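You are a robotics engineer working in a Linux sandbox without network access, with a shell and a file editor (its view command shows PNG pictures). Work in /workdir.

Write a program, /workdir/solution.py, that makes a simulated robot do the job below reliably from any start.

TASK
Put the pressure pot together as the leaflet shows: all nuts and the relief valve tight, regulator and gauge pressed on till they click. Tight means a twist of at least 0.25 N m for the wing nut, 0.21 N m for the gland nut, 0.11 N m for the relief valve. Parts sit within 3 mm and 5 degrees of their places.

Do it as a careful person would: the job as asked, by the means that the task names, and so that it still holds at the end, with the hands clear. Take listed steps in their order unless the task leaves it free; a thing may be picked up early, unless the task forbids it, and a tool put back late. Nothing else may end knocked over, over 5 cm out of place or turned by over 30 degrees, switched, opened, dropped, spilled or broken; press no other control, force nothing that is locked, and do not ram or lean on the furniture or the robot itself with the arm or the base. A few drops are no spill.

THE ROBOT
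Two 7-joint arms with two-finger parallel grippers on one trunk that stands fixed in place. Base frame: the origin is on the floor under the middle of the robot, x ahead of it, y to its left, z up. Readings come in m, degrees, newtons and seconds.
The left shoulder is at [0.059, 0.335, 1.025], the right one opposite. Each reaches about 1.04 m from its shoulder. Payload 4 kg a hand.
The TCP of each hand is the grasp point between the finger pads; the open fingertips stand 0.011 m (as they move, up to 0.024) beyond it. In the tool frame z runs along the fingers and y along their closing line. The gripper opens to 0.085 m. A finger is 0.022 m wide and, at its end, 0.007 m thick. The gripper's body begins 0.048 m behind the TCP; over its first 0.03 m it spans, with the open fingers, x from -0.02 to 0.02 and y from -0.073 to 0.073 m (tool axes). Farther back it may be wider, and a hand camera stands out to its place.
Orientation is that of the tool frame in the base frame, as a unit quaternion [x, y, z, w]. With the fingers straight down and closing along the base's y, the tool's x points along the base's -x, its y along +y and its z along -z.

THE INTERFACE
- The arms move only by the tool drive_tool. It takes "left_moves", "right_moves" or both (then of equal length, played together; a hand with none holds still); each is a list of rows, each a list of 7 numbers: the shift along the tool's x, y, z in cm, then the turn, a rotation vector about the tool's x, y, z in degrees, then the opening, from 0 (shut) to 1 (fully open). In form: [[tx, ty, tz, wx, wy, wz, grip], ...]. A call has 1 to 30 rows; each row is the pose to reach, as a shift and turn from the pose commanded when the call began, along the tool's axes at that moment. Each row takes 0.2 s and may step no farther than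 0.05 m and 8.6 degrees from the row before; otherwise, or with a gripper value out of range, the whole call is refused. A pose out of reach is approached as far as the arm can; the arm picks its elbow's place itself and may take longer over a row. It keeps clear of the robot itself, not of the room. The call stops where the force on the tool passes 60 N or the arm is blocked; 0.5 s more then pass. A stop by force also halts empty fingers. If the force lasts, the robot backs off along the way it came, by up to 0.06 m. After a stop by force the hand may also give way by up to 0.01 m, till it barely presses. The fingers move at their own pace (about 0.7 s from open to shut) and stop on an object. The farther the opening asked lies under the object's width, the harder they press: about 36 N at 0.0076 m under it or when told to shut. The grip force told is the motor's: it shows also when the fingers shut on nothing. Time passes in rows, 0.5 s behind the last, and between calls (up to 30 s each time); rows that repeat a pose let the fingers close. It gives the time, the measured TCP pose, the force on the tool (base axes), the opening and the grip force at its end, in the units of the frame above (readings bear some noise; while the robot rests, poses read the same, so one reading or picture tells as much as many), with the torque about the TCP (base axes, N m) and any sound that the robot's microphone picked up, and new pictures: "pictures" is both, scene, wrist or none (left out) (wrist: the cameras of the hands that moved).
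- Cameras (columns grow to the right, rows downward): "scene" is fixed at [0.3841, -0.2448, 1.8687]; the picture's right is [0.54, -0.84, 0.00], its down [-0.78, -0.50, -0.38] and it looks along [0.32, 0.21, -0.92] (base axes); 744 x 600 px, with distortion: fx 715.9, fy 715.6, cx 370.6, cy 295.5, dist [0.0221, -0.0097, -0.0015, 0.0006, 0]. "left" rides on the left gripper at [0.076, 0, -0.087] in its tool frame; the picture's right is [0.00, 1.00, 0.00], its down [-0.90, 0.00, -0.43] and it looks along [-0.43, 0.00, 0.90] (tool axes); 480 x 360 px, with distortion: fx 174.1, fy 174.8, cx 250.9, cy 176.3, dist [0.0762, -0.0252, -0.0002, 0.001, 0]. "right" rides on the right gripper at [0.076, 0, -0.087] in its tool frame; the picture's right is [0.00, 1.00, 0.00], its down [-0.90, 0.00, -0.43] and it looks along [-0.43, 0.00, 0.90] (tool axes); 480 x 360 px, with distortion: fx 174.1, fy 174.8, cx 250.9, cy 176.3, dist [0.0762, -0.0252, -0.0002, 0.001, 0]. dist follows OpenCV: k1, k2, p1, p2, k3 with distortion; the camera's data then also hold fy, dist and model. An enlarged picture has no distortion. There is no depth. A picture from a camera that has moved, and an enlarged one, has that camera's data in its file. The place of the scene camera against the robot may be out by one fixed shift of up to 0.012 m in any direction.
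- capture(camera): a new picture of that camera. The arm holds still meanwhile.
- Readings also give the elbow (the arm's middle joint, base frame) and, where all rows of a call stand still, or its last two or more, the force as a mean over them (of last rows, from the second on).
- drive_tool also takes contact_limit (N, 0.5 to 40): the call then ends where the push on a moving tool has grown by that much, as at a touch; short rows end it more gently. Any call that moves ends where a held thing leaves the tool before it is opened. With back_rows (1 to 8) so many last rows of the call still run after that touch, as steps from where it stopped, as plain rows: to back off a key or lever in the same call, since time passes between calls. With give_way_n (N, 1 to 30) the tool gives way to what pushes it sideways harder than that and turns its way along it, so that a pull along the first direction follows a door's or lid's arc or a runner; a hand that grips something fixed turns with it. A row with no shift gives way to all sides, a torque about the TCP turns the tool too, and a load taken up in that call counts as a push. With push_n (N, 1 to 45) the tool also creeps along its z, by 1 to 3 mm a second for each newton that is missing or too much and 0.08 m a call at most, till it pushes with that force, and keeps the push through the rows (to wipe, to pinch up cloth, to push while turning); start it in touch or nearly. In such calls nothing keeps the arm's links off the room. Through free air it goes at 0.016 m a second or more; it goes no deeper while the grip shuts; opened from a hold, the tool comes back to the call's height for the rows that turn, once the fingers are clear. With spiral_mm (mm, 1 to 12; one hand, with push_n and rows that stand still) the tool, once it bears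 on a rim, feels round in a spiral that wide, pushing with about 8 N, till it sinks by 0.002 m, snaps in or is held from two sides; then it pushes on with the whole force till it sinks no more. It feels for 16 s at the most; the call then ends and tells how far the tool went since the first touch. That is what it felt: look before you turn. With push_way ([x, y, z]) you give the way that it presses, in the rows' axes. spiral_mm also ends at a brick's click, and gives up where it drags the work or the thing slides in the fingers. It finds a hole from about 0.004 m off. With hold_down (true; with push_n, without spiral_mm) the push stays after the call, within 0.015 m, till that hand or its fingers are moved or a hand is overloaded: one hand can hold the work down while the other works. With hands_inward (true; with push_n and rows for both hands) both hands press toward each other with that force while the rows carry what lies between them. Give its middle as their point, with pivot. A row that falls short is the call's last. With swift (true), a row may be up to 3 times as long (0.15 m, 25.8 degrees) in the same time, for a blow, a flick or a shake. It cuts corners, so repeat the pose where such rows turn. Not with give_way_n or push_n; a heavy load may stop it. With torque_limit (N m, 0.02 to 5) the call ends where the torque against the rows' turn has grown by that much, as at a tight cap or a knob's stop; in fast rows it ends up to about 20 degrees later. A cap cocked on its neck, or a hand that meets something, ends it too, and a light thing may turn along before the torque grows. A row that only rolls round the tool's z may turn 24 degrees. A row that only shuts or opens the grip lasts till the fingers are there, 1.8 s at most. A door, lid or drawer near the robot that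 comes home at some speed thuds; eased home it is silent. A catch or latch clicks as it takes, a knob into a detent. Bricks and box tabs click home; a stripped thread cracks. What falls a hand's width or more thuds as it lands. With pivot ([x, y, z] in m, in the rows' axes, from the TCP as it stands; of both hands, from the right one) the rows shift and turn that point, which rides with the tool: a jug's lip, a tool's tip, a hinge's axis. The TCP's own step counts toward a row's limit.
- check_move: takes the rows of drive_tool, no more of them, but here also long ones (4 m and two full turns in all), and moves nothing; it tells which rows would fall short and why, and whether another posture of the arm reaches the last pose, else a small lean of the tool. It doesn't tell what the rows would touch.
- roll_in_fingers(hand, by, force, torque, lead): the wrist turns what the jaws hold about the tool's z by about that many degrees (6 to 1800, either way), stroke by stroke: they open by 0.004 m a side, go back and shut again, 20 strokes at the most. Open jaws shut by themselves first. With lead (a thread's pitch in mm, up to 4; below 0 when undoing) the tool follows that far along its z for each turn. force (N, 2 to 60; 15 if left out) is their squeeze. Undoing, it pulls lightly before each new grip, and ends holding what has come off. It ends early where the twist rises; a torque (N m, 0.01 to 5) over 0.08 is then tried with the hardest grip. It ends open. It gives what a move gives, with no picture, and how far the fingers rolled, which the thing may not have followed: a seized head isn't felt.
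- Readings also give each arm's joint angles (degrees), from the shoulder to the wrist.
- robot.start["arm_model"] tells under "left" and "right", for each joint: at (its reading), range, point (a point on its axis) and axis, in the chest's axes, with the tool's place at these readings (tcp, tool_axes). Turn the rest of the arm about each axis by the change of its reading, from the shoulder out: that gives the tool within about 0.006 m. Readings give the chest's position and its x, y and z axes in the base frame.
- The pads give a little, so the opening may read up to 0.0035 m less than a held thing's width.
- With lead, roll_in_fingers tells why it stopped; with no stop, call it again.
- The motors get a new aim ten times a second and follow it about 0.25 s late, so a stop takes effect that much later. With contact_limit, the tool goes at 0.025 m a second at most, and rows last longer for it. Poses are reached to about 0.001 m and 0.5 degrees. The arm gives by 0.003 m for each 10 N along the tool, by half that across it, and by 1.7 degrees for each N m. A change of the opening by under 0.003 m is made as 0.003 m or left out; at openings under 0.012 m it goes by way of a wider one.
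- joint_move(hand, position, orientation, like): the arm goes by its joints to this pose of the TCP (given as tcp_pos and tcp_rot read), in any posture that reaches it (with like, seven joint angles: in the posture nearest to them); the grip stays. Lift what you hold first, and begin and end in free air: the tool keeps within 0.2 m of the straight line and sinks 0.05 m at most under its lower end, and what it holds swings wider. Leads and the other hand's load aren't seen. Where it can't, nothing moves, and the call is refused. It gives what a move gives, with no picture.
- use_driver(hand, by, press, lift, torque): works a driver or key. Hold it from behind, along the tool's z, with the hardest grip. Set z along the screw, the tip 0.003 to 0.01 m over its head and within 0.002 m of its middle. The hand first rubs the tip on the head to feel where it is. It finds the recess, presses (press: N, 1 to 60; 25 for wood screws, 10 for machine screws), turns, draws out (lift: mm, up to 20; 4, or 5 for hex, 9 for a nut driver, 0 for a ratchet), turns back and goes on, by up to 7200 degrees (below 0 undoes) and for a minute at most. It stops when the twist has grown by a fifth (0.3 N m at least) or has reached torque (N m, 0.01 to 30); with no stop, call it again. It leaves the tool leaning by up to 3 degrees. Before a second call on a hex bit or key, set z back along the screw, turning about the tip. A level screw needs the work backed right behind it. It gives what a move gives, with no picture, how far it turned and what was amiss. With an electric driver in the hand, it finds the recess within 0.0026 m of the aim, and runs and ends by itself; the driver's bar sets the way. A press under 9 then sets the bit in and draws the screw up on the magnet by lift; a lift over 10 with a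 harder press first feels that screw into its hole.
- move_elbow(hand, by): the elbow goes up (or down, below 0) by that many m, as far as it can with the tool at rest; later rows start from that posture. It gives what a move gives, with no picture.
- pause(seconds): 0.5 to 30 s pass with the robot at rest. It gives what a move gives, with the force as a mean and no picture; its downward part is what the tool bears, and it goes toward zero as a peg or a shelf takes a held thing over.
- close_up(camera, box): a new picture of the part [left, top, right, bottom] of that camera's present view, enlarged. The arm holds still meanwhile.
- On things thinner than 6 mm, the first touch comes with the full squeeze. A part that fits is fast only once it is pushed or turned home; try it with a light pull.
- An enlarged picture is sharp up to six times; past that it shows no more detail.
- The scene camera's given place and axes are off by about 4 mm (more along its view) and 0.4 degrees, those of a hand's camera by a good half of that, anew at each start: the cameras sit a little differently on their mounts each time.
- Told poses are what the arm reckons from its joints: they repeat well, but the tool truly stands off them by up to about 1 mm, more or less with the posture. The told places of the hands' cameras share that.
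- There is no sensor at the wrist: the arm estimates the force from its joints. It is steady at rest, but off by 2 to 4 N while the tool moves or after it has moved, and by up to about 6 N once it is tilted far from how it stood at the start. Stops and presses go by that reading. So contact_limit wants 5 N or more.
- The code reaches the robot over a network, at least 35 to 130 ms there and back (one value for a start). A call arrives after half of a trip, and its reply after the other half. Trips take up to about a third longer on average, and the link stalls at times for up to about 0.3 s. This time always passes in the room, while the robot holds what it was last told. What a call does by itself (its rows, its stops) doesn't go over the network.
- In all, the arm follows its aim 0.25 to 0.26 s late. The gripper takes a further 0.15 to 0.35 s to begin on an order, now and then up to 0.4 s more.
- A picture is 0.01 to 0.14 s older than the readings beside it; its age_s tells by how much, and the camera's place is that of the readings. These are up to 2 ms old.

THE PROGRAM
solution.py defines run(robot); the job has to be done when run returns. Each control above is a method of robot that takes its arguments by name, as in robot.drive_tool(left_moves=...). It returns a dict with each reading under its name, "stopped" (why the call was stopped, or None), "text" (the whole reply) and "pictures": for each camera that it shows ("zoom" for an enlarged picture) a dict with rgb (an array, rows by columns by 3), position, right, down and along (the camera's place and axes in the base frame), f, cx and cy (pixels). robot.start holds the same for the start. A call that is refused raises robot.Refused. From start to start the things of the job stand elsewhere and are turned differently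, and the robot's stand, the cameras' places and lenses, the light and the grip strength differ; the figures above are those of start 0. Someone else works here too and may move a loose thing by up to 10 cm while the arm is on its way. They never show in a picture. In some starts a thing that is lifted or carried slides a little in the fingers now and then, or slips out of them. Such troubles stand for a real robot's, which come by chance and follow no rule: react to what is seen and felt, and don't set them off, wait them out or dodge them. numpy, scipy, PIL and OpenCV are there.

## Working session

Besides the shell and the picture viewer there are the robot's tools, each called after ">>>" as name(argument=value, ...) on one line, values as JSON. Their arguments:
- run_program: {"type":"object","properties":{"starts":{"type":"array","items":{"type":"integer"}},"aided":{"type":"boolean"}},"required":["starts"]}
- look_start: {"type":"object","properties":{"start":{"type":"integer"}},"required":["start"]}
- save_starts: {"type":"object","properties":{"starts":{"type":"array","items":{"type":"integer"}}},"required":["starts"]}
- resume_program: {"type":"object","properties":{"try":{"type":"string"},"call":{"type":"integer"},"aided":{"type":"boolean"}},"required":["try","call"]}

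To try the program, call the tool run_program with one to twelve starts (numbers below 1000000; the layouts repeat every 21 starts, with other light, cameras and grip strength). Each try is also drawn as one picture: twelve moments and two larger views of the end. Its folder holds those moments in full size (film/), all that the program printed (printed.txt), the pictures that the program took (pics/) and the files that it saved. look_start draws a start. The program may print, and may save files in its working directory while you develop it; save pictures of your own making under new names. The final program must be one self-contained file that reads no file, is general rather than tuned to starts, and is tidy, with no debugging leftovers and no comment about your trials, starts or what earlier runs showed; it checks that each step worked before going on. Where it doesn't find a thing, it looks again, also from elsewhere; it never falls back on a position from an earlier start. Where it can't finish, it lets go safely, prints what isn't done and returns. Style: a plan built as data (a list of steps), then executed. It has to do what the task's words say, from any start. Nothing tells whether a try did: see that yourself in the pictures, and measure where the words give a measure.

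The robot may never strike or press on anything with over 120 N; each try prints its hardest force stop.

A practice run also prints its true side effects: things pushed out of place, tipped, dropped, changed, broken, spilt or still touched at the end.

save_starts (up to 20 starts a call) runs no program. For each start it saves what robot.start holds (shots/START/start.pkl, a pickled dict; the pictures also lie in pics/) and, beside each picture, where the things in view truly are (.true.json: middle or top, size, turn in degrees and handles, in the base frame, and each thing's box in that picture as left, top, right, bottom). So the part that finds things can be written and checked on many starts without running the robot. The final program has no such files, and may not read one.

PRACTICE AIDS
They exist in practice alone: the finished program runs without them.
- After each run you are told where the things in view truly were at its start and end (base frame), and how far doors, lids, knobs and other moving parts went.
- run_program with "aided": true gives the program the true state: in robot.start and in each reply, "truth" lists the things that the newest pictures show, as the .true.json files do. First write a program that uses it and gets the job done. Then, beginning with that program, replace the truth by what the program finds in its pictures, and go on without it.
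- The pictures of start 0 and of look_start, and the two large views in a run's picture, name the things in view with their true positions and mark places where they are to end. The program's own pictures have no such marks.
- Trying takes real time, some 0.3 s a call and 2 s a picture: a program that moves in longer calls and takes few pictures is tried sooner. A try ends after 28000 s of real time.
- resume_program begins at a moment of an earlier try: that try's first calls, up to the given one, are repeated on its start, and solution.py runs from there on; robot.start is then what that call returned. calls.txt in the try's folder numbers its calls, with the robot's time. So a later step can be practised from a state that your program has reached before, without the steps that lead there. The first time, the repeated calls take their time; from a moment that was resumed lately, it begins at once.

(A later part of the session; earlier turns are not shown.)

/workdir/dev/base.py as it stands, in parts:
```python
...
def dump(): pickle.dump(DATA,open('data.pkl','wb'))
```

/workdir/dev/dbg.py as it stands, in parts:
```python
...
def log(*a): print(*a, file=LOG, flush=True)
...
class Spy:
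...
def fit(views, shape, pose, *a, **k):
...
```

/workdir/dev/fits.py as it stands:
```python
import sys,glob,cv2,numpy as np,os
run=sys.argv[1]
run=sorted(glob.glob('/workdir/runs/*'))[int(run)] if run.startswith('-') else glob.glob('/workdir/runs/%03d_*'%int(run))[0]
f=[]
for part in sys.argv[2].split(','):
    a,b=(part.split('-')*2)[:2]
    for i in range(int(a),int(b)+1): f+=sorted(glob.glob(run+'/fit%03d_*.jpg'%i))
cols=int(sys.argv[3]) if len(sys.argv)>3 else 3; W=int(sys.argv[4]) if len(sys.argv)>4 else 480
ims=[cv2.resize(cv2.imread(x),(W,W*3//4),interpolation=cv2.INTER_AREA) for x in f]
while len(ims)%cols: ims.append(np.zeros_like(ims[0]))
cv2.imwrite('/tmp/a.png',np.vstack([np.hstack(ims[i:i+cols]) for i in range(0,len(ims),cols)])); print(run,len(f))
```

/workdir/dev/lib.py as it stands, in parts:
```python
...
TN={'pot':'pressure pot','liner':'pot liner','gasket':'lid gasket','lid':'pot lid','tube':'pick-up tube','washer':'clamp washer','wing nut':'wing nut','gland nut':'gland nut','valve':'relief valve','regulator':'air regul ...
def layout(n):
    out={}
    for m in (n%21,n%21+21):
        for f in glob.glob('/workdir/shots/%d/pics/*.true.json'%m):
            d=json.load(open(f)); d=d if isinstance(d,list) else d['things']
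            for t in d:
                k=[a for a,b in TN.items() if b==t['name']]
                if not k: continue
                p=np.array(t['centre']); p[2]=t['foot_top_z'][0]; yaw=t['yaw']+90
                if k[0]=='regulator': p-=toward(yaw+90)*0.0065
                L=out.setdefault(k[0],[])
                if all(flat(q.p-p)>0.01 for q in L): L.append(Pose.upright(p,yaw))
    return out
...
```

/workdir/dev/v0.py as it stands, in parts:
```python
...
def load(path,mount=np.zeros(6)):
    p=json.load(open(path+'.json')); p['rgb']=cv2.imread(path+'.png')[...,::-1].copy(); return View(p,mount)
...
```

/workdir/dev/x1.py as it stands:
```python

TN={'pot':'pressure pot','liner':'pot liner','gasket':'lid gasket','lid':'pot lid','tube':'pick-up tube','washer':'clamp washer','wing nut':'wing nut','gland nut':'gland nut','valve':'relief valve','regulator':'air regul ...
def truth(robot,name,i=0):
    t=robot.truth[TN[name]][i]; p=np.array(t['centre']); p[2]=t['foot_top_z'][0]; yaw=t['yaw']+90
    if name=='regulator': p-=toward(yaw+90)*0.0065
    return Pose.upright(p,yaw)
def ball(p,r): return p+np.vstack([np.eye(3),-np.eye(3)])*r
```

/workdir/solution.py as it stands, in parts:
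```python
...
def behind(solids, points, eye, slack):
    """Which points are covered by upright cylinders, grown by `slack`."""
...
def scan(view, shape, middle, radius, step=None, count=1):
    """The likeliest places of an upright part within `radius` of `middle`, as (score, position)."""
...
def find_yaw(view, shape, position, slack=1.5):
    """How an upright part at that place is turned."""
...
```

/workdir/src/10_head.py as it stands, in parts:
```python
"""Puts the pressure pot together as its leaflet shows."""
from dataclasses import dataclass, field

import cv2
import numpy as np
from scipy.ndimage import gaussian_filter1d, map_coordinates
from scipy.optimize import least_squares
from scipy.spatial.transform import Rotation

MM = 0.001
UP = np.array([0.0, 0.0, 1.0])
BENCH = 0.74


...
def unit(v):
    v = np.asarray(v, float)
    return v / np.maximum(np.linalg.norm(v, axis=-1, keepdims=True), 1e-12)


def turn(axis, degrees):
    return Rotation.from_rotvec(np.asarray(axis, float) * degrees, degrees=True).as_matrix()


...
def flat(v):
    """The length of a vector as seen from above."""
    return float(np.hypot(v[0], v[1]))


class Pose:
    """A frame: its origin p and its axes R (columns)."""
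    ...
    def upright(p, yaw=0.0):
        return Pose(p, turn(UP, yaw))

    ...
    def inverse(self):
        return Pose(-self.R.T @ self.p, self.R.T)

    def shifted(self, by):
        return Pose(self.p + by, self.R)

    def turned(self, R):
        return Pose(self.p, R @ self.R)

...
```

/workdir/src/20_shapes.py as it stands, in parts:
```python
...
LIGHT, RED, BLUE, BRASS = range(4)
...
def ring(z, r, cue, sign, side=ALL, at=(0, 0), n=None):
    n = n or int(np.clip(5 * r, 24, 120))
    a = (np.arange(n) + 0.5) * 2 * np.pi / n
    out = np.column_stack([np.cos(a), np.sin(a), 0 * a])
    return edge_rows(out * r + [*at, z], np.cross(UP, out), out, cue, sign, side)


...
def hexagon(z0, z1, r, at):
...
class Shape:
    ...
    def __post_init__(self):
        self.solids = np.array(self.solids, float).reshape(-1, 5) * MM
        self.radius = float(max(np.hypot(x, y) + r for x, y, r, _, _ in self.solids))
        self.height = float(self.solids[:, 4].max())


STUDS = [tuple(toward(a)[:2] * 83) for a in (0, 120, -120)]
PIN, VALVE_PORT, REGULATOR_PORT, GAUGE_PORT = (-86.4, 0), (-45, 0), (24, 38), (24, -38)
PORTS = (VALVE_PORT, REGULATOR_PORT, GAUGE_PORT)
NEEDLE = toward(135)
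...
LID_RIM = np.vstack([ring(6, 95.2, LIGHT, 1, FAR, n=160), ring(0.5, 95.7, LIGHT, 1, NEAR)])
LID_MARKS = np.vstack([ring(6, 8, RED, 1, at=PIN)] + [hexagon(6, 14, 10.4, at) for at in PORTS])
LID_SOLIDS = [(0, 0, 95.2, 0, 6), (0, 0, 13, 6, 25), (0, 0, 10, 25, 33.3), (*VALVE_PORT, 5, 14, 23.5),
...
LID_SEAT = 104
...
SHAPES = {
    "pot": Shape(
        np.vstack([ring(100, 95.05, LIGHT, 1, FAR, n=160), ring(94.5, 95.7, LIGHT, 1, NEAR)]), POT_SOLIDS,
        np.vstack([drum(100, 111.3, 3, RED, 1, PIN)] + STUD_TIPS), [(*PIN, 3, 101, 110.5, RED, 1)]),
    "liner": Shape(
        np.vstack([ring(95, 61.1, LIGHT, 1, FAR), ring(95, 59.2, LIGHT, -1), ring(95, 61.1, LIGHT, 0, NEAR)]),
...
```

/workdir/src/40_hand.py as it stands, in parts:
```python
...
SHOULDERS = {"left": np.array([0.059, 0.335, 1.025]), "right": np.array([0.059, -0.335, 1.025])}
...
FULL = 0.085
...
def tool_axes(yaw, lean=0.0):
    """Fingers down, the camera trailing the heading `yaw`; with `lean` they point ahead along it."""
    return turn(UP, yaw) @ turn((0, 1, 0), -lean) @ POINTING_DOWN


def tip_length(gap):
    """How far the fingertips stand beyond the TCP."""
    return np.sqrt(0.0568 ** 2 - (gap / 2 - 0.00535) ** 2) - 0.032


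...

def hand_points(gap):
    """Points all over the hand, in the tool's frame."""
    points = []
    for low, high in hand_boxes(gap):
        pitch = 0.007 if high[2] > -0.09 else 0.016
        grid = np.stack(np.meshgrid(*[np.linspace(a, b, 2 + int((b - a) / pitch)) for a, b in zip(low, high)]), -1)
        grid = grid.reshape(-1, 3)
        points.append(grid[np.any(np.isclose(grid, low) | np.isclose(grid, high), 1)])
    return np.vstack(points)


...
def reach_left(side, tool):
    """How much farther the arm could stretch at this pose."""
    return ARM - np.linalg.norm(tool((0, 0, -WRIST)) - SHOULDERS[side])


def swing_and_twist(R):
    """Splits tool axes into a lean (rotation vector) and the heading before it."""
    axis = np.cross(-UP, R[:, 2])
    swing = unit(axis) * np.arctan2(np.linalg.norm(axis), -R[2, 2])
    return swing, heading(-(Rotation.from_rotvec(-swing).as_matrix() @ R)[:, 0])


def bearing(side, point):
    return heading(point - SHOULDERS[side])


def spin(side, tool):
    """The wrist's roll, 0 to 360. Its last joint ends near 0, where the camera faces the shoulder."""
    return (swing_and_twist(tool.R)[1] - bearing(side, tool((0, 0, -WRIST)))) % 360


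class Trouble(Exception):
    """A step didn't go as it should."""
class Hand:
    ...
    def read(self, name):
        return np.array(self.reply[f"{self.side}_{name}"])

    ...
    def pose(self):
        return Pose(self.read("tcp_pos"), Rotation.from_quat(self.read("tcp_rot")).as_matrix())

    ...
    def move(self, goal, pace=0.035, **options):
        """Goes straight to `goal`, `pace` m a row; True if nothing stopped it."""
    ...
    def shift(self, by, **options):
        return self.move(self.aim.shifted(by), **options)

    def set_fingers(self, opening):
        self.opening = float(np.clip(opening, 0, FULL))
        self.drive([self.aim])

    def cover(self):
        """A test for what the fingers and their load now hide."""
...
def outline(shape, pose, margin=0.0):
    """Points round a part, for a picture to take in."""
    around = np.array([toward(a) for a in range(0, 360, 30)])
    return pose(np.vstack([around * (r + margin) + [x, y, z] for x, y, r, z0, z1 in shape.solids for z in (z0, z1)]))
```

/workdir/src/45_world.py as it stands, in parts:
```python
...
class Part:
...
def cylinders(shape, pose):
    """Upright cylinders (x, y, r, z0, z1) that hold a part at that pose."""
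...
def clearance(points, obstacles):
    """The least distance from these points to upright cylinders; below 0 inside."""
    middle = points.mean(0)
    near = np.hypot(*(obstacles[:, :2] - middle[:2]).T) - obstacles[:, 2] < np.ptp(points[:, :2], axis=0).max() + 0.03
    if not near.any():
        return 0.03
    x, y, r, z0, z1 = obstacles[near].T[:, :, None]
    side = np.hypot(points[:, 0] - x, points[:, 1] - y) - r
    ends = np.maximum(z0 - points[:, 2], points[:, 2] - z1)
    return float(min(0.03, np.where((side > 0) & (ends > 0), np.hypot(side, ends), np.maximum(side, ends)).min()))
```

```bash
cd /workdir
cat > src/50_plan.py <<'E'


# ---------------------------------------------------------------- the plan

@dataclass(frozen=True)
class Grip:
    """How a part is taken. Lengths are in mm."""
    width: float                 # between the pads
    tips: float                  # the fingertips' height above the part's underside
    room: float = 5              # beside each pad on the way down
    wall: float = 0              # the radius of the wall, for a ring or a cup that is taken by it
    yaws: tuple = None           # the tool's headings on the part that suit; any if None
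    leans: tuple = (0, 10, 20, 30, 40, 50)


@dataclass(frozen=True)
class Thread:
    pitch: float                 # mm
    tight: float                 # N m
    stroke: float                # degrees
    swing: float                 # mm: how wide the fingers open to go back


@dataclass(frozen=True)
class Step:
    """One part to fit. Lengths are in mm in the pot's frame, heights those of the part's underside."""
    kind: str
    way: str                     # the Job method that fits it
    at: tuple                    # where it sits
    mouth: float                 # the height at which it meets what guides it
    free: float = 0              # how far above its seat it is let go
    keyed: bool = False          # whether it has to face as the pot does
    thread: Thread = None


GRIPS = {
    "liner": Grip(3, 84, room=12, wall=60),
    "gasket": Grip(10.5, 0.6, room=7, wall=71),
    "lid": Grip(26, 8),
    "washer": Grip(22, 0.4),
    "wing nut": Grip(17, 2.5, yaws=(90, 270), leans=(0,)),
    "tube": Grip(12, 130, room=7),
    "gland nut": Grip(31, 4, leans=(0,)),
    "valve": Grip(20, 12, leans=(0,)),
    "regulator": Grip(30, 22, yaws=(90, 270)),
    "gauge": Grip(41, 22, yaws=(90, 270)),
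}
WING_THREAD = Thread(pitch=1.25, tight=0.25, stroke=180, swing=46)

PLAN = [
    Step("liner", "lay", (0, 0, 5), mouth=102, free=14),
    Step("gasket", "lay", (0, 0, 100), mouth=104, free=2.2),
    Step("lid", "lay", (0, 0, LID_SEAT), mouth=125.5, keyed=True),
    *[Step("washer", "lay", (*at, 110), mouth=125.5, free=1.5) for at in STUDS],
    *[Step("wing nut", "screw", (*at, 114), mouth=125.5, thread=WING_THREAD) for at in STUDS],
    Step("tube", "lay", (0, 0, 16), mouth=138),
    Step("gland nut", "screw", (0, 0, 129), mouth=168, thread=Thread(pitch=1.5, tight=0.21, stroke=240, swing=37)),
    Step("valve", "screw", (*VALVE_PORT, 118), mouth=127.5, thread=Thread(pitch=1.0, tight=0.11, stroke=90, swing=26)),
    Step("gauge", "press", (*GAUGE_PORT, 118), mouth=131, keyed=True),
    Step("regulator", "press", (*REGULATOR_PORT, 118), mouth=131, keyed=True),
]
E
cat > src/60_job.py <<'E'


# ---------------------------------------------------------------- doing it

def grasp_on(grip, yaw, lean, side=1):
    """The tool's pose in the frame of a part that it grips."""
    R = tool_axes(yaw, lean)
    depth = 7.0 if lean else 2.0                     # of the pad's point that comes to lie on the part's axis
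    height = grip.tips + 11 * np.sin(np.radians(abs(lean))) + depth * np.cos(np.radians(lean))
    return Pose((UP * height + R[:, 1] * side * grip.wall) * MM - R[:, 2] * (tip_length(grip.width * MM) - depth * MM), R)


def spin_left(side, tool):
    """How far the wrist could roll on, the shorter way, in degrees."""
    return 152 - abs(spin(side, tool) - 180)


def at_height(pose, z):
    return Pose([*pose.p[:2], z], pose.R)


class Job:
    def __init__(self, robot):
        self.robot = robot
        self.hands = [Hand(robot, "left"), Hand(robot, "right")]
        self.pot = Part("pot")
        self.parts = []

    # ------------------------------------------------------------ the room

    @property
    def closed(self):
        return any(part.kind == "lid" and part.seat for part in self.parts)

    @property
    def pot_shape(self):
        return SHAPES["closed pot" if self.closed else "pot"]

    def place_of(self, part):
        return self.pot.pose @ part.seat if part.seat else part.pose

    def obstacles(self, but=None):
        """Everything but one part, as cylinders that reach down to the bench."""
        rows = np.vstack([cylinders(part.shape, self.place_of(part)) for part in [self.pot] + self.parts
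                          if part is not but and self.place_of(part)])
        rows[:, 3] = 0
        return rows

    def room_for(self, tool, gap, but):
        """How far the hand keeps from the other things on its way down to this pose."""
        points, obstacles = tool(hand_points(gap)), self.obstacles(but)
        return clearance(points, obstacles[obstacles[:, 4] > points[:, 2].min() + 0.5 * MM])

    def safe_height(self, hand, start, goal, load=None):
        """The TCP's height at which the hand and its load clear all things between two poses."""
        shape, held = load or hand.load or (None, None)
        below, around = 0.03, 0.105
        if shape:
            below = max(below, goal.p[2] - cylinders(shape, goal @ held)[:, 3].min())
            around = max(around, flat(goal.R @ held.p) + shape.radius + 0.02)
        things = self.obstacles(self.carried)
        way = start.p[:2] + np.linspace(0, 1, 20)[:, None] * (goal.p - start.p)[:2]
        near = np.linalg.norm(way[:, None] - things[:, :2], axis=2).min(0) < things[:, 2] + around
        return max([BENCH + 0.045, *things[near, 4]]) + below + 0.018

    carried = None

    def travel(self, hand, goal, pace=0.04):
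        """Up, across and down to `goal`."""
        z = self.safe_height(hand, hand.aim, goal)
        stations = [at_height(hand.aim, z)] if hand.aim.p[2] < z - 3 * MM else []
        stations += [at_height(goal, z)] if goal.p[2] < z - 3 * MM else []
        for station in stations + [goal]:
            if not hand.move(station, pace):
                raise Trouble("the hand was stopped on its way")

    def take_turn(self, hand):
        """Brings the other hand out of the way."""
        for other in self.hands:
            if other is not hand:
                self.park(other)

    def park(self, hand):
        rest = Pose((0.36, np.copysign(0.43, SHOULDERS[hand.side][1]), 1.03), tool_axes(180))
        if np.linalg.norm(hand.aim.p - rest.p) > 0.02:
            self.travel(hand, rest)

    # ------------------------------------------------------------ looking

    def look(self, hand, points, but=None):
        """An enlarged picture that knows what the fitted parts cover."""
        view = hand.look(points)
        fingers = view.hidden
        fitted = [cylinders(part.shape, self.place_of(part)) for part in self.parts
                  if part.seat and part is not but and part.kind not in ("liner", "gasket", "lid", "washer")]
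        if fitted:
            view.hidden = lambda points, eye: fingers(points, eye) | behind(np.vstack(fitted), points, eye, 0.5 * MM)
        return view

    def sight(self, hand, shape, guess, radius, but=None, yaw_known=True):
        """Finds an upright thing within `radius` of a guess, from where the hand is."""
        view = self.look(hand, outline(shape, guess, radius), but)
        _, position = scan(view, shape, guess.p, radius)[0]
        yaw = guess.yaw if yaw_known or shape.marks is None else find_yaw(view, shape, position)
        return fit([view], shape, Pose.upright(position, yaw))

    def check_load(self, hand):
        """Measures how the part lies in the fingers."""
        shape, held = hand.load
        hand.load, tool = None, hand.pose
        view = hand.look(outline(shape, tool @ held, 0.004))
        seen = fit([view], shape, tool @ held, (0.003, 0.001, 0.002, 0.01, 0.03, 0.01), tool.R)
        hand.load = shape, tool.inverse() @ seen.pose
        return seen

    def calibrate(self, hand):
        """Finds how the hand's camera really sits, from views of the pot all round."""
        self.take_turn(hand)
        shape, pot, views = self.pot_shape, self.pot.pose, []
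        hand.opening = FULL
        for roll, height in ((180, 0.19), (290, 0.26), (290, 0.19), (70, 0.19)):
            R = tool_axes(bearing(hand.side, pot.p) + roll)
            self.travel(hand, Pose(pot.p + UP * height - R[:, 0] * 0.02, R))
            views.append(self.look(hand, outline(shape, pot, 0.008)))
        seen = fit(views, shape, pot, (0.02, 0.02, 0, 0, 0, 0.1), reach=8 * MM, mount_play=(0.003,) * 3 + (0.005,) * 3)
        hand.mount, self.pot.pose = views[0].mount, seen.pose

    # ------------------------------------------------------------ choosing a grasp

    def seat_options(self, step, hand, part, held):
        """The part's poses at its seat that suit the hand, the best first, with their margins."""
        grip, options = GRIPS[step.kind], []
        for yaw in (0,) if step.keyed else range(0, 360, 15):
            seat = Pose.upright(np.array(step.at) * MM, yaw)
            tool = self.pot.pose @ seat @ held.inverse()
            high = tool.shifted(UP * (step.mouth - step.at[2] + 30) * MM)
            half = step.thread.stroke / 2 if step.thread else 0
            margin = min(reach_left(hand.side, high), (spin_left(hand.side, tool) - half) * MM)
            if margin > 0:
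                gap = step.thread.swing if step.thread else grip.width + 6
                margin = min(margin, *(self.room_for(tool.shifted(UP * step.free * MM).turned(turn(UP, a)), gap * MM, part)
                                       for a in np.linspace(-half, half, 1 + int(half / 15))))
            options.append((margin, abs(spin(hand.side, tool) - 180), seat))
        return sorted(options, key=lambda o: o[1] * 1e-5 - min(o[0], 0.006))

    def choose_grasp(self, step, part):
        """A hand and its pose on the part, such that it can both take and fit it."""
        grip, options = GRIPS[step.kind], []
        for hand in self.hands:
            for yaw in grip.yaws or range(0, 360, 15):
                for lean in {sign * lean for lean in grip.leans for sign in (1, -1)}:
                    for side in (1, -1) if grip.wall else (1,):
                        grasp = grasp_on(grip, yaw, lean, side)
                        tool = part.pose @ grasp
                        high = at_height(tool, self.safe_height(hand, self.pot.pose, tool, (part.shape, grasp.inverse())))
                        if min(reach_left(hand.side, high), reach_left(hand.side, tool)) > 0.002 and spin_left(hand.side, tool) > 0:
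                            cost = abs(lean) + 0.3 * max(lean, 0) + 0.03 * abs(spin(hand.side, tool) - 180) \
                                + 60 * flat(part.pose.p - SHOULDERS[hand.side]) - 100 * min(reach_left(hand.side, high), 0.02)
                            options.append((cost, hand, grasp))
        best = (-1.0, None, None)
        for _, hand, grasp in sorted(options, key=lambda o: o[0]):
            margin = self.room_for(part.pose @ grasp, (grip.width + 2 * grip.room) * MM, part)
            if margin > best[0]:
                margin = min(margin, self.seat_options(step, hand, part, grasp.inverse())[0][0])
            if margin > best[0] + 0.5 * MM:
                best = margin, hand, grasp
            if margin > (0.5 * MM if step.thread else 4 * MM):
                break
        if best[0] < -0.5 * MM:
            raise Trouble(f"no hand can take the {part.kind} where it is")
        return best[1:]

    # ------------------------------------------------------------ taking and bringing

    def pick(self, step, part):
        grip = GRIPS[step.kind]
        hand, grasp = self.choose_grasp(step, part)
        self.take_turn(hand)
        hand.opening = (grip.width + 2 * grip.room) * MM
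        tool = part.pose @ grasp
        self.travel(hand, at_height(tool, self.safe_height(hand, tool, tool)))
        part.pose = self.sight(hand, part.shape, part.pose, 0.012).pose
        above = max(0.02, part.shape.height - grip.tips * MM + 0.008)
        hand.move((part.pose @ grasp).shifted(UP * above))
        part.pose = self.sight(hand, part.shape, part.pose, 0.004).pose
        hand.move(part.pose @ grasp, contact_limit=8)
        hand.set_fingers(0)
        self.carried = part
        hand.load = part.shape, hand.pose.inverse() @ part.pose
        self.check_load(hand)
        hand.shift(UP * 0.015, pace=0.01)
        return hand

    def bring(self, hand, step, part):
        """Carries the part to just over its place. Gives its seat in the base frame."""
        seat = self.seat_options(step, hand, part, hand.load[1])[0][2]
        if step.thread:
            seat = seat.turned(turn(UP, step.thread.stroke / 2))
        rise = UP * (step.mouth - step.at[2]) * MM
        tool = (self.pot.pose @ seat).shifted(rise + UP * 0.025) @ hand.load[1].inverse()
        aside = 0 if part.shape.radius > 0.05 else 0.025
        self.travel(hand, tool.shifted(unit(tool.R[:, 0] * [1, 1, 0]) * -aside), pace=0.03)
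        pot = self.pot.pose
        if aside:
            guide = self.pot_shape.near(step.at, 14)
            view = self.look(hand, pot(np.array([*step.at[:2], step.mouth - 8]) * MM + BALL * 0.016))
            pot = fit([view], guide, pot, (0.002, 0.002, 0.0003, 0, 0, 0), reach=2 * MM).pose
        self.check_load(hand)
        goal = pot @ seat
        hand.move(goal.shifted(rise + UP * 0.012) @ hand.load[1].inverse(), pace=0.02)
        hand.move(goal.shifted(rise + UP * 0.002) @ hand.load[1].inverse(), pace=0.02)
        return goal

    def lower(self, hand, goal, height, limit=7):
        """Lowers the load to `height` over `goal`, or till it touches. Gives the height reached."""
        hand.move(goal.shifted(UP * height) @ hand.load[1].inverse(), contact_limit=limit)
        return (hand.pose @ hand.load[1]).p[2] - goal.p[2]

    def let_go(self, hand, step):
        hand.set_fingers((GRIPS[step.kind].width + 7) * MM)
        hand.load = self.carried = None

    def lay(self, hand, step, goal):
        self.lower(hand, goal, step.free * MM if step.free else -2 * MM)
        self.let_go(hand, step)

    def inspect(self, hand, step, part, goal):
        hand.shift(UP * (0.09 if part.shape.radius > 0.05 else 0.04))
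        part.seat = self.pot.pose.inverse() @ goal
        view = self.look(hand, outline(part.shape, goal, 0.006), part)
        return fit([view], part.shape, goal, (0.002, 0.002, 0.002, 0.01, 0.01, 0.05))

    def measure_pot(self, hand):
        R = tool_axes(bearing(hand.side, self.pot.pose.p) + 180)
        self.travel(hand, Pose(self.pot.pose.p + UP * 0.2 - R[:, 0] * 0.02, R))
        self.pot.pose = self.sight(hand, self.pot_shape, self.pot.pose, 0.01).pose

    def do(self, step):
        part = max((p for p in self.parts if p.kind == step.kind and not p.seat), key=lambda p: -abs(p.pose.p[1]))
        hand = self.pick(step, part)
        goal = self.bring(hand, step, part)
        getattr(self, step.way)(hand, step, goal)
        self.inspect(hand, step, part, goal)
E
python3 - <<'E'
s=open('/workdir/src/20_shapes.py').read()
s=s.replace("""        self.height = float(self.solids[:, 4].max())
""","""        self.height = float(self.solids[:, 4].max())

    def near(self, at, radius):
        \"\"\"The same part with only the marks round one spot.\"\"\"
        return Shape(self.marks[np.hypot(*(self.marks[:, :2] / MM - at[:2]).T) < radius], self.solids / MM)
""")
s=s.replace("LID_MARKS = np.vstack([ring(6, 8, RED, 1, at=PIN)] + [hexagon(6, 14, 10.4, at) for at in PORTS])","""LID_MARKS = np.vstack([ring(6, 8, RED, 1, at=PIN), ring(33.3, 5.4, LIGHT, -1), ring(34, 6.2, LIGHT, -1)]
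                      + [hexagon(6, 14, 10.4, at) for at in PORTS])""")
open('/workdir/src/20_shapes.py','w').write(s)
s=open('/workdir/src/10_head.py').read()
s=s.replace("BENCH = 0.74\n","BALL = np.vstack([np.eye(3), -np.eye(3)])\nBENCH = 0.74\n").replace("from dataclasses import dataclass, field\n","from dataclasses import dataclass, field\nfrom functools import lru_cache\n").replace("from scipy.optimize import least_squares\n","")
open('/workdir/src/10_head.py','w').write(s)
s=open('/workdir/src/40_hand.py').read()
s=s.replace("def hand_points(gap):","@lru_cache\ndef hand_points(gap):")
open('/workdir/src/40_hand.py','w').write(s)
s=open('/workdir/src/45_world.py').read()
s=s.replace("    middle = points.mean(0)\n","    middle = points.mean(0)\n")
open('/workdir/src/45_world.py','w').write(s)
E
sed -i '1a from scipy.optimize import least_squares' dev/lib.py
cat > dev/b1.py <<'E'
"""dev build: src + dbg + x1 + extras; optional state from RUN:KEY"""
import sys,glob,base64,py_compile
parts=[open(f).read() for f in sorted(glob.glob('/workdir/src/*.py'))+['/workdir/dev/dbg.py','/workdir/dev/x1.py']]
for a in sys.argv[1:]:
    if ':' in a:
        run,key=a.split(':'); f=glob.glob('/workdir/runs/%03d_*/state_%s.pkl'%(int(run),key))[0]
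        parts.append('STATE=%r\n'%open(f,'rb').read())
    else: parts.append(open(a).read())
open('/workdir/solution.py','w').write('\n'.join(parts)); py_compile.compile('/workdir/solution.py',doraise=True)
E
cat >> dev/x1.py <<'E'
def tp(p): return None if p is None else (p.p.tolist(),p.R.tolist())
def fp(t): return None if t is None else Pose(*t)
def save_state(job,key,**extra):
    st=dict(pot=tp(job.pot.pose),parts=[(p.kind,tp(p.pose),tp(p.seat)) for p in job.parts],carried=job.parts.index(job.carried) if job.carried else None,
            hands=[(h.mount.tolist(),h.opening,tp(h.aim),h.landings,h.load and tp(h.load[1])) for h in job.hands],extra=extra)
    pickle.dump(st,open('state_%s.pkl'%key,'wb'),2); log('=== state',key,'after call',job.robot.n)
def load_state(job):
    st=pickle.loads(STATE); job.pot.pose=fp(st['pot']); job.parts=[Part(k,fp(a),fp(b)) for k,a,b in st['parts']]
    job.carried=job.parts[st['carried']] if st['carried'] is not None else None
    for h,(m,o,a,l,ld) in zip(job.hands,st['hands']): h.mount,h.opening,h.aim,h.landings,h.load=np.array(m),o,fp(a),l,ld and (job.carried.shape,fp(ld))
    return st['extra']
def tlog(robot,*names):
    for n in names: log('   TRUE',n,[(t['centre'],t['yaw'],t['tilt'],t['foot_top_z']) for t in robot.truth.get(TN[n],[])])
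E
cat > /tmp/x3.py <<'E'
def run(robot):
    robot=Spy(robot); job=Job(robot); L,R=job.hands
    job.pot.pose=Pose.upright((0.594,-0.016,BENCH),1)
    T=[('liner',763,-197,740,0),('gasket',779,-389,752,0),('lid',826,274,740,2),('tube',637,436,748,0),('washer',580,-198,756,0),('washer',576,-263,756,0),('washer',571,-328,756,0),('wing nut',635,-202,748,-4),('wing nut',631,-267,748,-4),('wing nut',626,-332,748,-4),('gland nut',628,373,748,0),('valve',621,322,748,0),('regulator',613,267,748,-8),('gauge',604,208,748,-8)]
    job.parts=[Part(k,Pose.upright(np.array(p)*MM,y)) for k,*p,y in T]
    job.calibrate(R); job.calibrate(L); log(L.mount*1000,R.mount*1000); save_state(job,'cal')
    for i,step in enumerate(PLAN[:6]):
        log('=== step',i,step.kind); job.do(step); tlog(robot,step.kind,'pot'); save_state(job,i)
E
python3 dev/b1.py /tmp/x3.py
cat > /tmp/t.py <<'E'
exec(open('/workdir/dev/lib.py').read())
class FR: start=pickle.load(open('/workdir/shots/5/start.pkl','rb'))
job=Job(FR); Ly=layout(5); job.pot.pose=Pose.upright((0.594,-0.016,BENCH),1)
job.parts=[Part(k,p) for k in GRIPS for p in Ly[k]]
for step in PLAN:
    part=max((p for p in job.parts if p.kind==step.kind and not p.seat), key=lambda p: -abs(p.pose.p[1]))
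    t=time.time(); h,g=job.choose_grasp(step,part); m,_,seat=job.seat_options(step,h,part,g.inverse())[0]
    tool=part.pose@g; sw,yw=swing_and_twist(tool.R); t2=job.pot.pose@seat@g.inverse()
    print(step.kind,h.side,'yaw %.0f lean %.0f'%(yw,np.degrees(np.linalg.norm(sw))),'spin %.0f -> %.0f'%(spin(h.side,tool),spin(h.side,t2)),'margin %.1f'%(m*1000),t2.p,'%.1fs'%(time.time()-t)); part.seat=seat
E
python3 /tmp/t.py
```

```text
liner right yaw -95 lean 0 spin 252 -> 194 margin 6.6 [0.6357 0.0272 0.8537] 1.0s
gasket right yaw -154 lean 0 spin 205 -> 189 margin 6.5 [0.5744 0.0522 0.8654] 1.0s
lid left yaw -178 lean 20 spin 188 -> 221 margin 30.0 [ 0.5877 -0.0161  0.8785] 0.5s
washer right yaw -169 lean 0 spin 176 -> 184 margin 7.3 [ 0.677  -0.0146  0.8749] 0.7s
washer right yaw -169 lean 0 spin 183 -> 173 margin 10.0 [0.5513 0.0551 0.8749] 0.7s
washer right yaw 176 lean 0 spin 175 -> 185 margin 10.0 [ 0.5538 -0.0886  0.8749] 0.8s
wing nut right yaw -94 lean 0 spin 253 -> 184 margin 6.7 [ 0.677  -0.0146  0.8812] 0.2s
wing nut right yaw -94 lean 0 spin 259 -> 173 margin 19.0 [0.5513 0.0551 0.8812] 0.3s
wing nut right yaw -94 lean 0 spin 266 -> 185 margin 19.0 [ 0.5538 -0.0886  0.8812] 0.5s
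tube left yaw -173 lean 0 spin 177 -> 184 margin 5.0 [ 0.594  -0.016   0.9108] 0.7s
gland nut left yaw -173 lean 0 spin 183 -> 184 margin 8.5 [ 0.594  -0.016   0.8969] 0.2s
valve left yaw -143 lean 0 spin 218 -> 217 margin 5.9 [ 0.549  -0.0168  0.8946] 1.3s
gauge left yaw 82 lean 0 spin 95 -> 126 margin 11.5 [ 0.6187 -0.0536  0.9027] 0.1s
regulator left yaw -98 lean 0 spin 269 -> 300 margin 11.5 [0.6173 0.0224 0.904 ] 0.1s
```

>>> resume_program(try="009_start5", call=44, aided=true)

```text
start 5: the program ran to its end; ended at 257 s after 142 calls; force stops 0; side effects: none; picture: runs/013_start5/film.png
truly, at the start (base frame, m): pressure pot middle [0.672, -0.011, 0.803], turned -89.0 degrees; pot liner middle [0.763, -0.197, 0.787], turned -95.0 degrees; lid gasket middle [0.779, -0.389, 0.754], turned -94.0 degrees; pot lid middle [0.826, 0.274, 0.757], turned -88.0 degrees; pick-up tube middle [0.637, 0.436, 0.824], turned -98.0 degrees; clamp washer middle [0.58, -0.198, 0.758], turned -94.0 degrees; clamp washer middle [0.576, -0.263, 0.758], turned -94.0 degrees; clamp washer middle [0.571, -0.328, 0.758], turned -94.0 degrees; wing nut middle [0.635, -0.202, 0.758], turned -94.0 degrees; wing nut middle [0.631, -0.267, 0.758], turned -94.0 degrees; wing nut middle [0.626, -0.332, 0.758], turned -94.0 degrees; gland nut middle [0.628, 0.373, 0.756], turned -98.0 degrees; relief valve middle [0.621, 0.322, 0.766], turned -98.0 degrees; air regulator middle [0.614, 0.274, 0.777], turned -98.0 degrees; air gauge middle [0.604, 0.208, 0.766], turned -98.0 degrees; fittings block middle [0.62, 0.317, 0.762], turned -98.0 degrees
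truly, at the end (base frame, m): pressure pot middle [0.594, -0.016, 0.803], turned -89.0 degrees; pot lid middle [0.594, -0.016, 0.861], turned -89.0 degrees; pick-up tube middle [0.637, 0.436, 0.824], turned -98.0 degrees; clamp washer middle [0.677, -0.014, 0.852], turned -75.0 degrees; clamp washer middle [0.552, 0.056, 0.852], turned -61.0 degrees; clamp washer middle [0.554, -0.088, 0.852], turned -64.0 degrees; wing nut middle [0.635, -0.202, 0.758], turned -94.0 degrees; wing nut middle [0.631, -0.267, 0.758], turned -94.0 degrees; wing nut middle [0.626, -0.332, 0.758], turned -94.0 degrees; gland nut middle [0.628, 0.373, 0.756], turned -98.0 degrees; relief valve middle [0.621, 0.322, 0.766], turned -98.0 degrees; air regulator middle [0.614, 0.274, 0.777], turned -98.0 degrees; air gauge middle [0.604, 0.208, 0.766], turned -98.0 degrees; nut board middle [0.604, -0.265, 0.748], turned -94.0 degrees; fittings block middle [0.62, 0.317, 0.762], turned -98.0 degrees; gasket rest middle [0.777, -0.385, 0.746], turned -94.0 degrees
```

```bash
cd /workdir && cat > dev/lg.sh <<'E'
#!/bin/bash
# dev/lg.sh RUN [grep pattern]
f=$(ls -d /workdir/runs/$(printf %03d $1)_*)/log.txt
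sed -e 's/stopped in row \([0-9]*\) ([a-z]* hand): the force on the tool changed by as much as was asked.*/CONTACT row \1/' -e 's/ q3,4,7 / q/' -e "s/'contact_limit'/cl/" -e 's/  */ /g' $f | grep -E "${2:-.}" | cut -c1-${3:-260}
E
chmod +x dev/lg.sh; dev/lg.sh 13 'fit|===|TRUE|CONTACT|stopped|^\[' ; python3 dev/fits.py 13 3-36 7 274
```

```text
 fit1 pot (594.8 -15.5 740.0) yaw 1.1 tilt 0.0 q0.95 n1055 d [0.8 0.5 0. ] doubt [0.05 0.05 0. 0. 0. 0.29]
 fit2 pot (594.4 -16.1 740.0) yaw 1.0 tilt 0.0 q0.94 n1062 d [-0.4 -0.6 0. ] doubt [0.05 0.05 0. 0. 0. 0.29]
[ 0.3099 1.1261 1.4639 1.7328 -1.9307 -0.9285] [-1.317 0.7761 -3.7945 2.3455 -4.3661 -1.5572]
=== state cal after call 23
=== step 0 liner
 fit3 liner (763.2 -197.1 740.4) yaw -0.0 tilt 0.0 q0.95 n185 d [ 0.2 -0.1 0.4] doubt [0.08 0.09 0.16 0. 0. 5.73]
 fit4 liner (763.1 -197.0 740.5) yaw -0.0 tilt 0.0 q0.94 n177 d [-0.1 0.1 0.1] doubt [0.08 0.09 0.14 0. 0. 5.73]
 fit5 liner (761.9 -196.8 740.0) yaw 0.0 tilt 0.5 q0.93 n140 d [-1.3 0.2 -0.5] doubt [0.41 0.6 0.41 0.27 0.24 0.57]
 fit6 liner (593.2 -16.5 864.9) yaw 91.1 tilt 1.0 q0.51 n140 d [-1.1 -0.6 -2.8] doubt [0.71 0.69 0.49 0.34 0.41 0.57]
 fit7 liner (595.2 -16.4 745.2) yaw 91.0 tilt 0.2 q0.98 n219 d [ 0.7 -0.2 0.2] doubt [0.46 0.4 0.29 0.27 0.26 2.86]
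 TRUE liner [([0.594, -0.017, 0.792], -3.0, 0, [0.745, 0.84])]
 TRUE pot [([0.594, -0.016, 0.803], -89.0, 0, [0.74, 0.865])]
=== state 0 after call 42
=== step 1 gasket
 fit8 gasket (779.5 -388.8 752.7) yaw 0.0 tilt 0.0 q0.87 n188 d [-0.8 0.2 0.7] doubt [0.1 0.13 0.22 0. 0. 5.73]
 fit9 gasket (779.2 -388.9 752.2) yaw 0.0 tilt 0.0 q0.80 n174 d [-0.3 -0.2 -0.6] doubt [0.1 0.13 0.18 0. 0. 5.73]
 fit10 gasket (777.8 -388.5 752.4) yaw 0.0 tilt 0.2 q0.77 n147 d [-1.4 0.4 0.3] doubt [0.1 0.26 0.44 0.28 0.24 0.57]
 fit11 gasket (593.8 -16.2 869.1) yaw 16.0 tilt 0.1 q0.67 n147 d [ 0.1 0.2 -0.1] doubt [0.12 0.25 0.44 0.29 0.27 0.57]
 fit12 gasket (594.3 -15.9 840.2) yaw 16.0 tilt 0.4 q0.75 n214 d [-0.1 0.2 0.2] doubt [0.12 0.12 0.35 0.27 0.28 2.86]
 TRUE gasket [([0.593, -0.016, 0.842], -80.0, 0, [0.84, 0.844])]
 TRUE pot [([0.594, -0.016, 0.803], -89.0, 0, [0.74, 0.865])]
=== state 1 after call 61
=== step 2 lid
 fit13 lid (826.4 273.9 740.1) yaw 2.0 tilt 0.0 q0.88 n260 d [ 0.4 -0.1 0.1] doubt [0.11 0.1 0.24 0. 0. 0.17]
 fit14 lid (826.5 273.8 740.2) yaw 2.0 tilt 0.0 q0.91 n246 d [ 0.1 -0.1 0.1] doubt [0.1 0.1 0.2 0. 0. 0.17]
 fit15 lid (826.4 274.0 740.1) yaw 1.9 tilt 0.1 q0.86 n233 d [-0.1 0.2 -0. ] doubt [0.11 0.11 0.22 0.15 0.24 0.15]
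 fit16 lid (594.0 -15.9 890.3) yaw 1.1 tilt 0.4 q0.85 n233 d [ 0.1 -0.1 0.1] doubt [0.11 0.12 0.23 0.17 0.25 0.15]
 fit17 lid (594.6 -16.3 844.1) yaw 1.1 tilt 0.0 q0.87 n289 d [ 0.1 -0.2 0.1] doubt [0.1 0.09 0.29 0.19 0.26 0.13]
 TRUE lid [([0.594, -0.016, 0.861], -89.0, 0, [0.844, 0.878])]
 TRUE pot [([0.594, -0.016, 0.803], -89.0, 0, [0.74, 0.865])]
=== state 2 after call 80
=== step 3 washer
 fit18 washer (580.7 -198.4 756.1) yaw 0.0 tilt 0.0 q0.87 n66 d [0.3 0.1 0.1] doubt [0.27 0.12 0.8 0. 0. 5.73]
 fit19 washer (580.3 -198.3 756.0) yaw 0.0 tilt 0.0 q0.94 n66 d [-0. 0.1 -0.1] doubt [0.31 0.12 0.56 0. 0. 5.73]
 fit20 washer (579.8 -197.6 755.9) yaw -0.0 tilt 0.1 q0.82 n49 d [-0.6 0.6 -0.1] doubt [0.74 0.12 1.04 0.55 1.22 0.57]
 fit21 ? (594.5 -15.5 740.0) yaw 1.0 tilt 0.0 q0.38 n24 d [ 0. 0.7 -0. ] doubt [0.27 0.17 0.3 0. 0. 0. ]
 fit22 washer (656.7 -27.1 890.6) yaw 16.1 tilt 0.3 q0.99 n49 d [ 0. 0.1 -0.3] doubt [0.65 0.1 0.93 0.54 1.21 0.57]
 fit23 washer (677.7 -14.2 849.8) yaw 16.0 tilt 0.0 q0.74 n66 d [ 0.3 -0.2 -0.2] doubt [0.35 0.24 0.79 0.56 0.56 2.86]
 TRUE washer [([0.677, -0.014, 0.852], -75.0, 0, [0.85, 0.854]), ([0.576, -0.263, 0.758], -94.0, 0, [0.756, 0.76]), ([0.571, -0.328, 0.758], -94.0, 0, [0.756, 0.76])]
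 TRUE pot [([0.594, -0.016, 0.803], -89.0, 0, [0.74, 0.865])]
=== state 3 after call 100
=== step 4 washer
 fit24 washer (575.8 -263.4 756.0) yaw 0.0 tilt 0.0 q0.92 n66 d [-0.1 -0.1 -0. ] doubt [0.29 0.12 0.64 0. 0. 5.73]
 fit25 washer (575.9 -263.3 755.9) yaw 0.0 tilt 0.0 q0.95 n66 d [-0. 0.1 -0.1] doubt [0.31 0.12 0.56 0. 0. 5.73]
 fit26 washer (575.7 -263.3 755.9) yaw 0.0 tilt 0.2 q0.89 n49 d [-0.1 0. 0. ] doubt [0.69 0.11 0.99 0.55 1.22 0.57]
 fit27 ? (594.5 -15.7 740.0) yaw 1.0 tilt 0.0 q0.79 n24 d [0.1 0.4 0. ] doubt [0.14 0.16 0.3 0. 0. 0. ]
 fit28 washer (534.2 37.8 891.0) yaw 30.7 tilt 0.2 q0.98 n49 d [-0.3 0.4 -0.2] doubt [0.65 0.11 0.95 0.55 1.21 0.57]
 fit29 washer (552.2 55.6 849.8) yaw 31.0 tilt 0.0 q0.85 n66 d [ 0.5 0.2 -0.2] doubt [0.25 0.27 0.73 0.56 0.56 2.86]
 TRUE washer [([0.677, -0.014, 0.852], -75.0, 0, [0.85, 0.854]), ([0.552, 0.056, 0.852], -61.0, 0, [0.85, 0.854]), ([0.571, -0.328, 0.758], -94.0, 0, [0.756, 0.76])]
 TRUE pot [([0.594, -0.016, 0.803], -89.0, 0, [0.74, 0.865])]
=== state 4 after call 121
=== step 5 washer
 fit30 washer (571.6 -328.2 756.2) yaw 0.0 tilt 0.0 q0.95 n66 d [ 0.2 -0. 0.2] doubt [0.29 0.07 0.63 0. 0. 5.73]
 fit31 washer (571.2 -328.2 755.9) yaw 0.0 tilt 0.0 q0.96 n66 d [-0.2 0. -0.3] doubt [0.32 0.07 0.55 0. 0. 5.73]
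 fit32 washer (571.4 -328.2 756.2) yaw -0.0 tilt 0.1 q0.80 n50 d [0.2 0. 0.2] doubt [0.71 0.11 1.01 0.55 1.22 0.57]
 fit33 ? (594.7 -15.4 740.0) yaw 1.0 tilt 0.0 q0.33 n24 d [ 0.3 0.8 -0. ] doubt [0.28 0.18 0.3 0. 0. 0. ]
 fit34 washer (532.3 -101.2 889.8) yaw 31.0 tilt 0.4 q0.98 n52 d [-0.1 0.4 0.1] doubt [0.61 0.1 0.89 0.54 1.18 0.57]
 fit35 washer (554.6 -87.6 849.9) yaw 31.0 tilt 0.0 q0.75 n66 d [ 0.1 0.4 -0.1] doubt [0.38 0.25 0.84 0.56 0.56 2.86]
 TRUE washer [([0.677, -0.014, 0.852], -75.0, 0, [0.85, 0.854]), ([0.552, 0.056, 0.852], -61.0, 0, [0.85, 0.854]), ([0.554, -0.088, 0.852], -64.0, 0, [0.85, 0.854])]
 TRUE pot [([0.594, -0.016, 0.803], -89.0, 0, [0.74, 0.865])]
=== state 5 after call 142
/workdir/runs/013_start5 33
```

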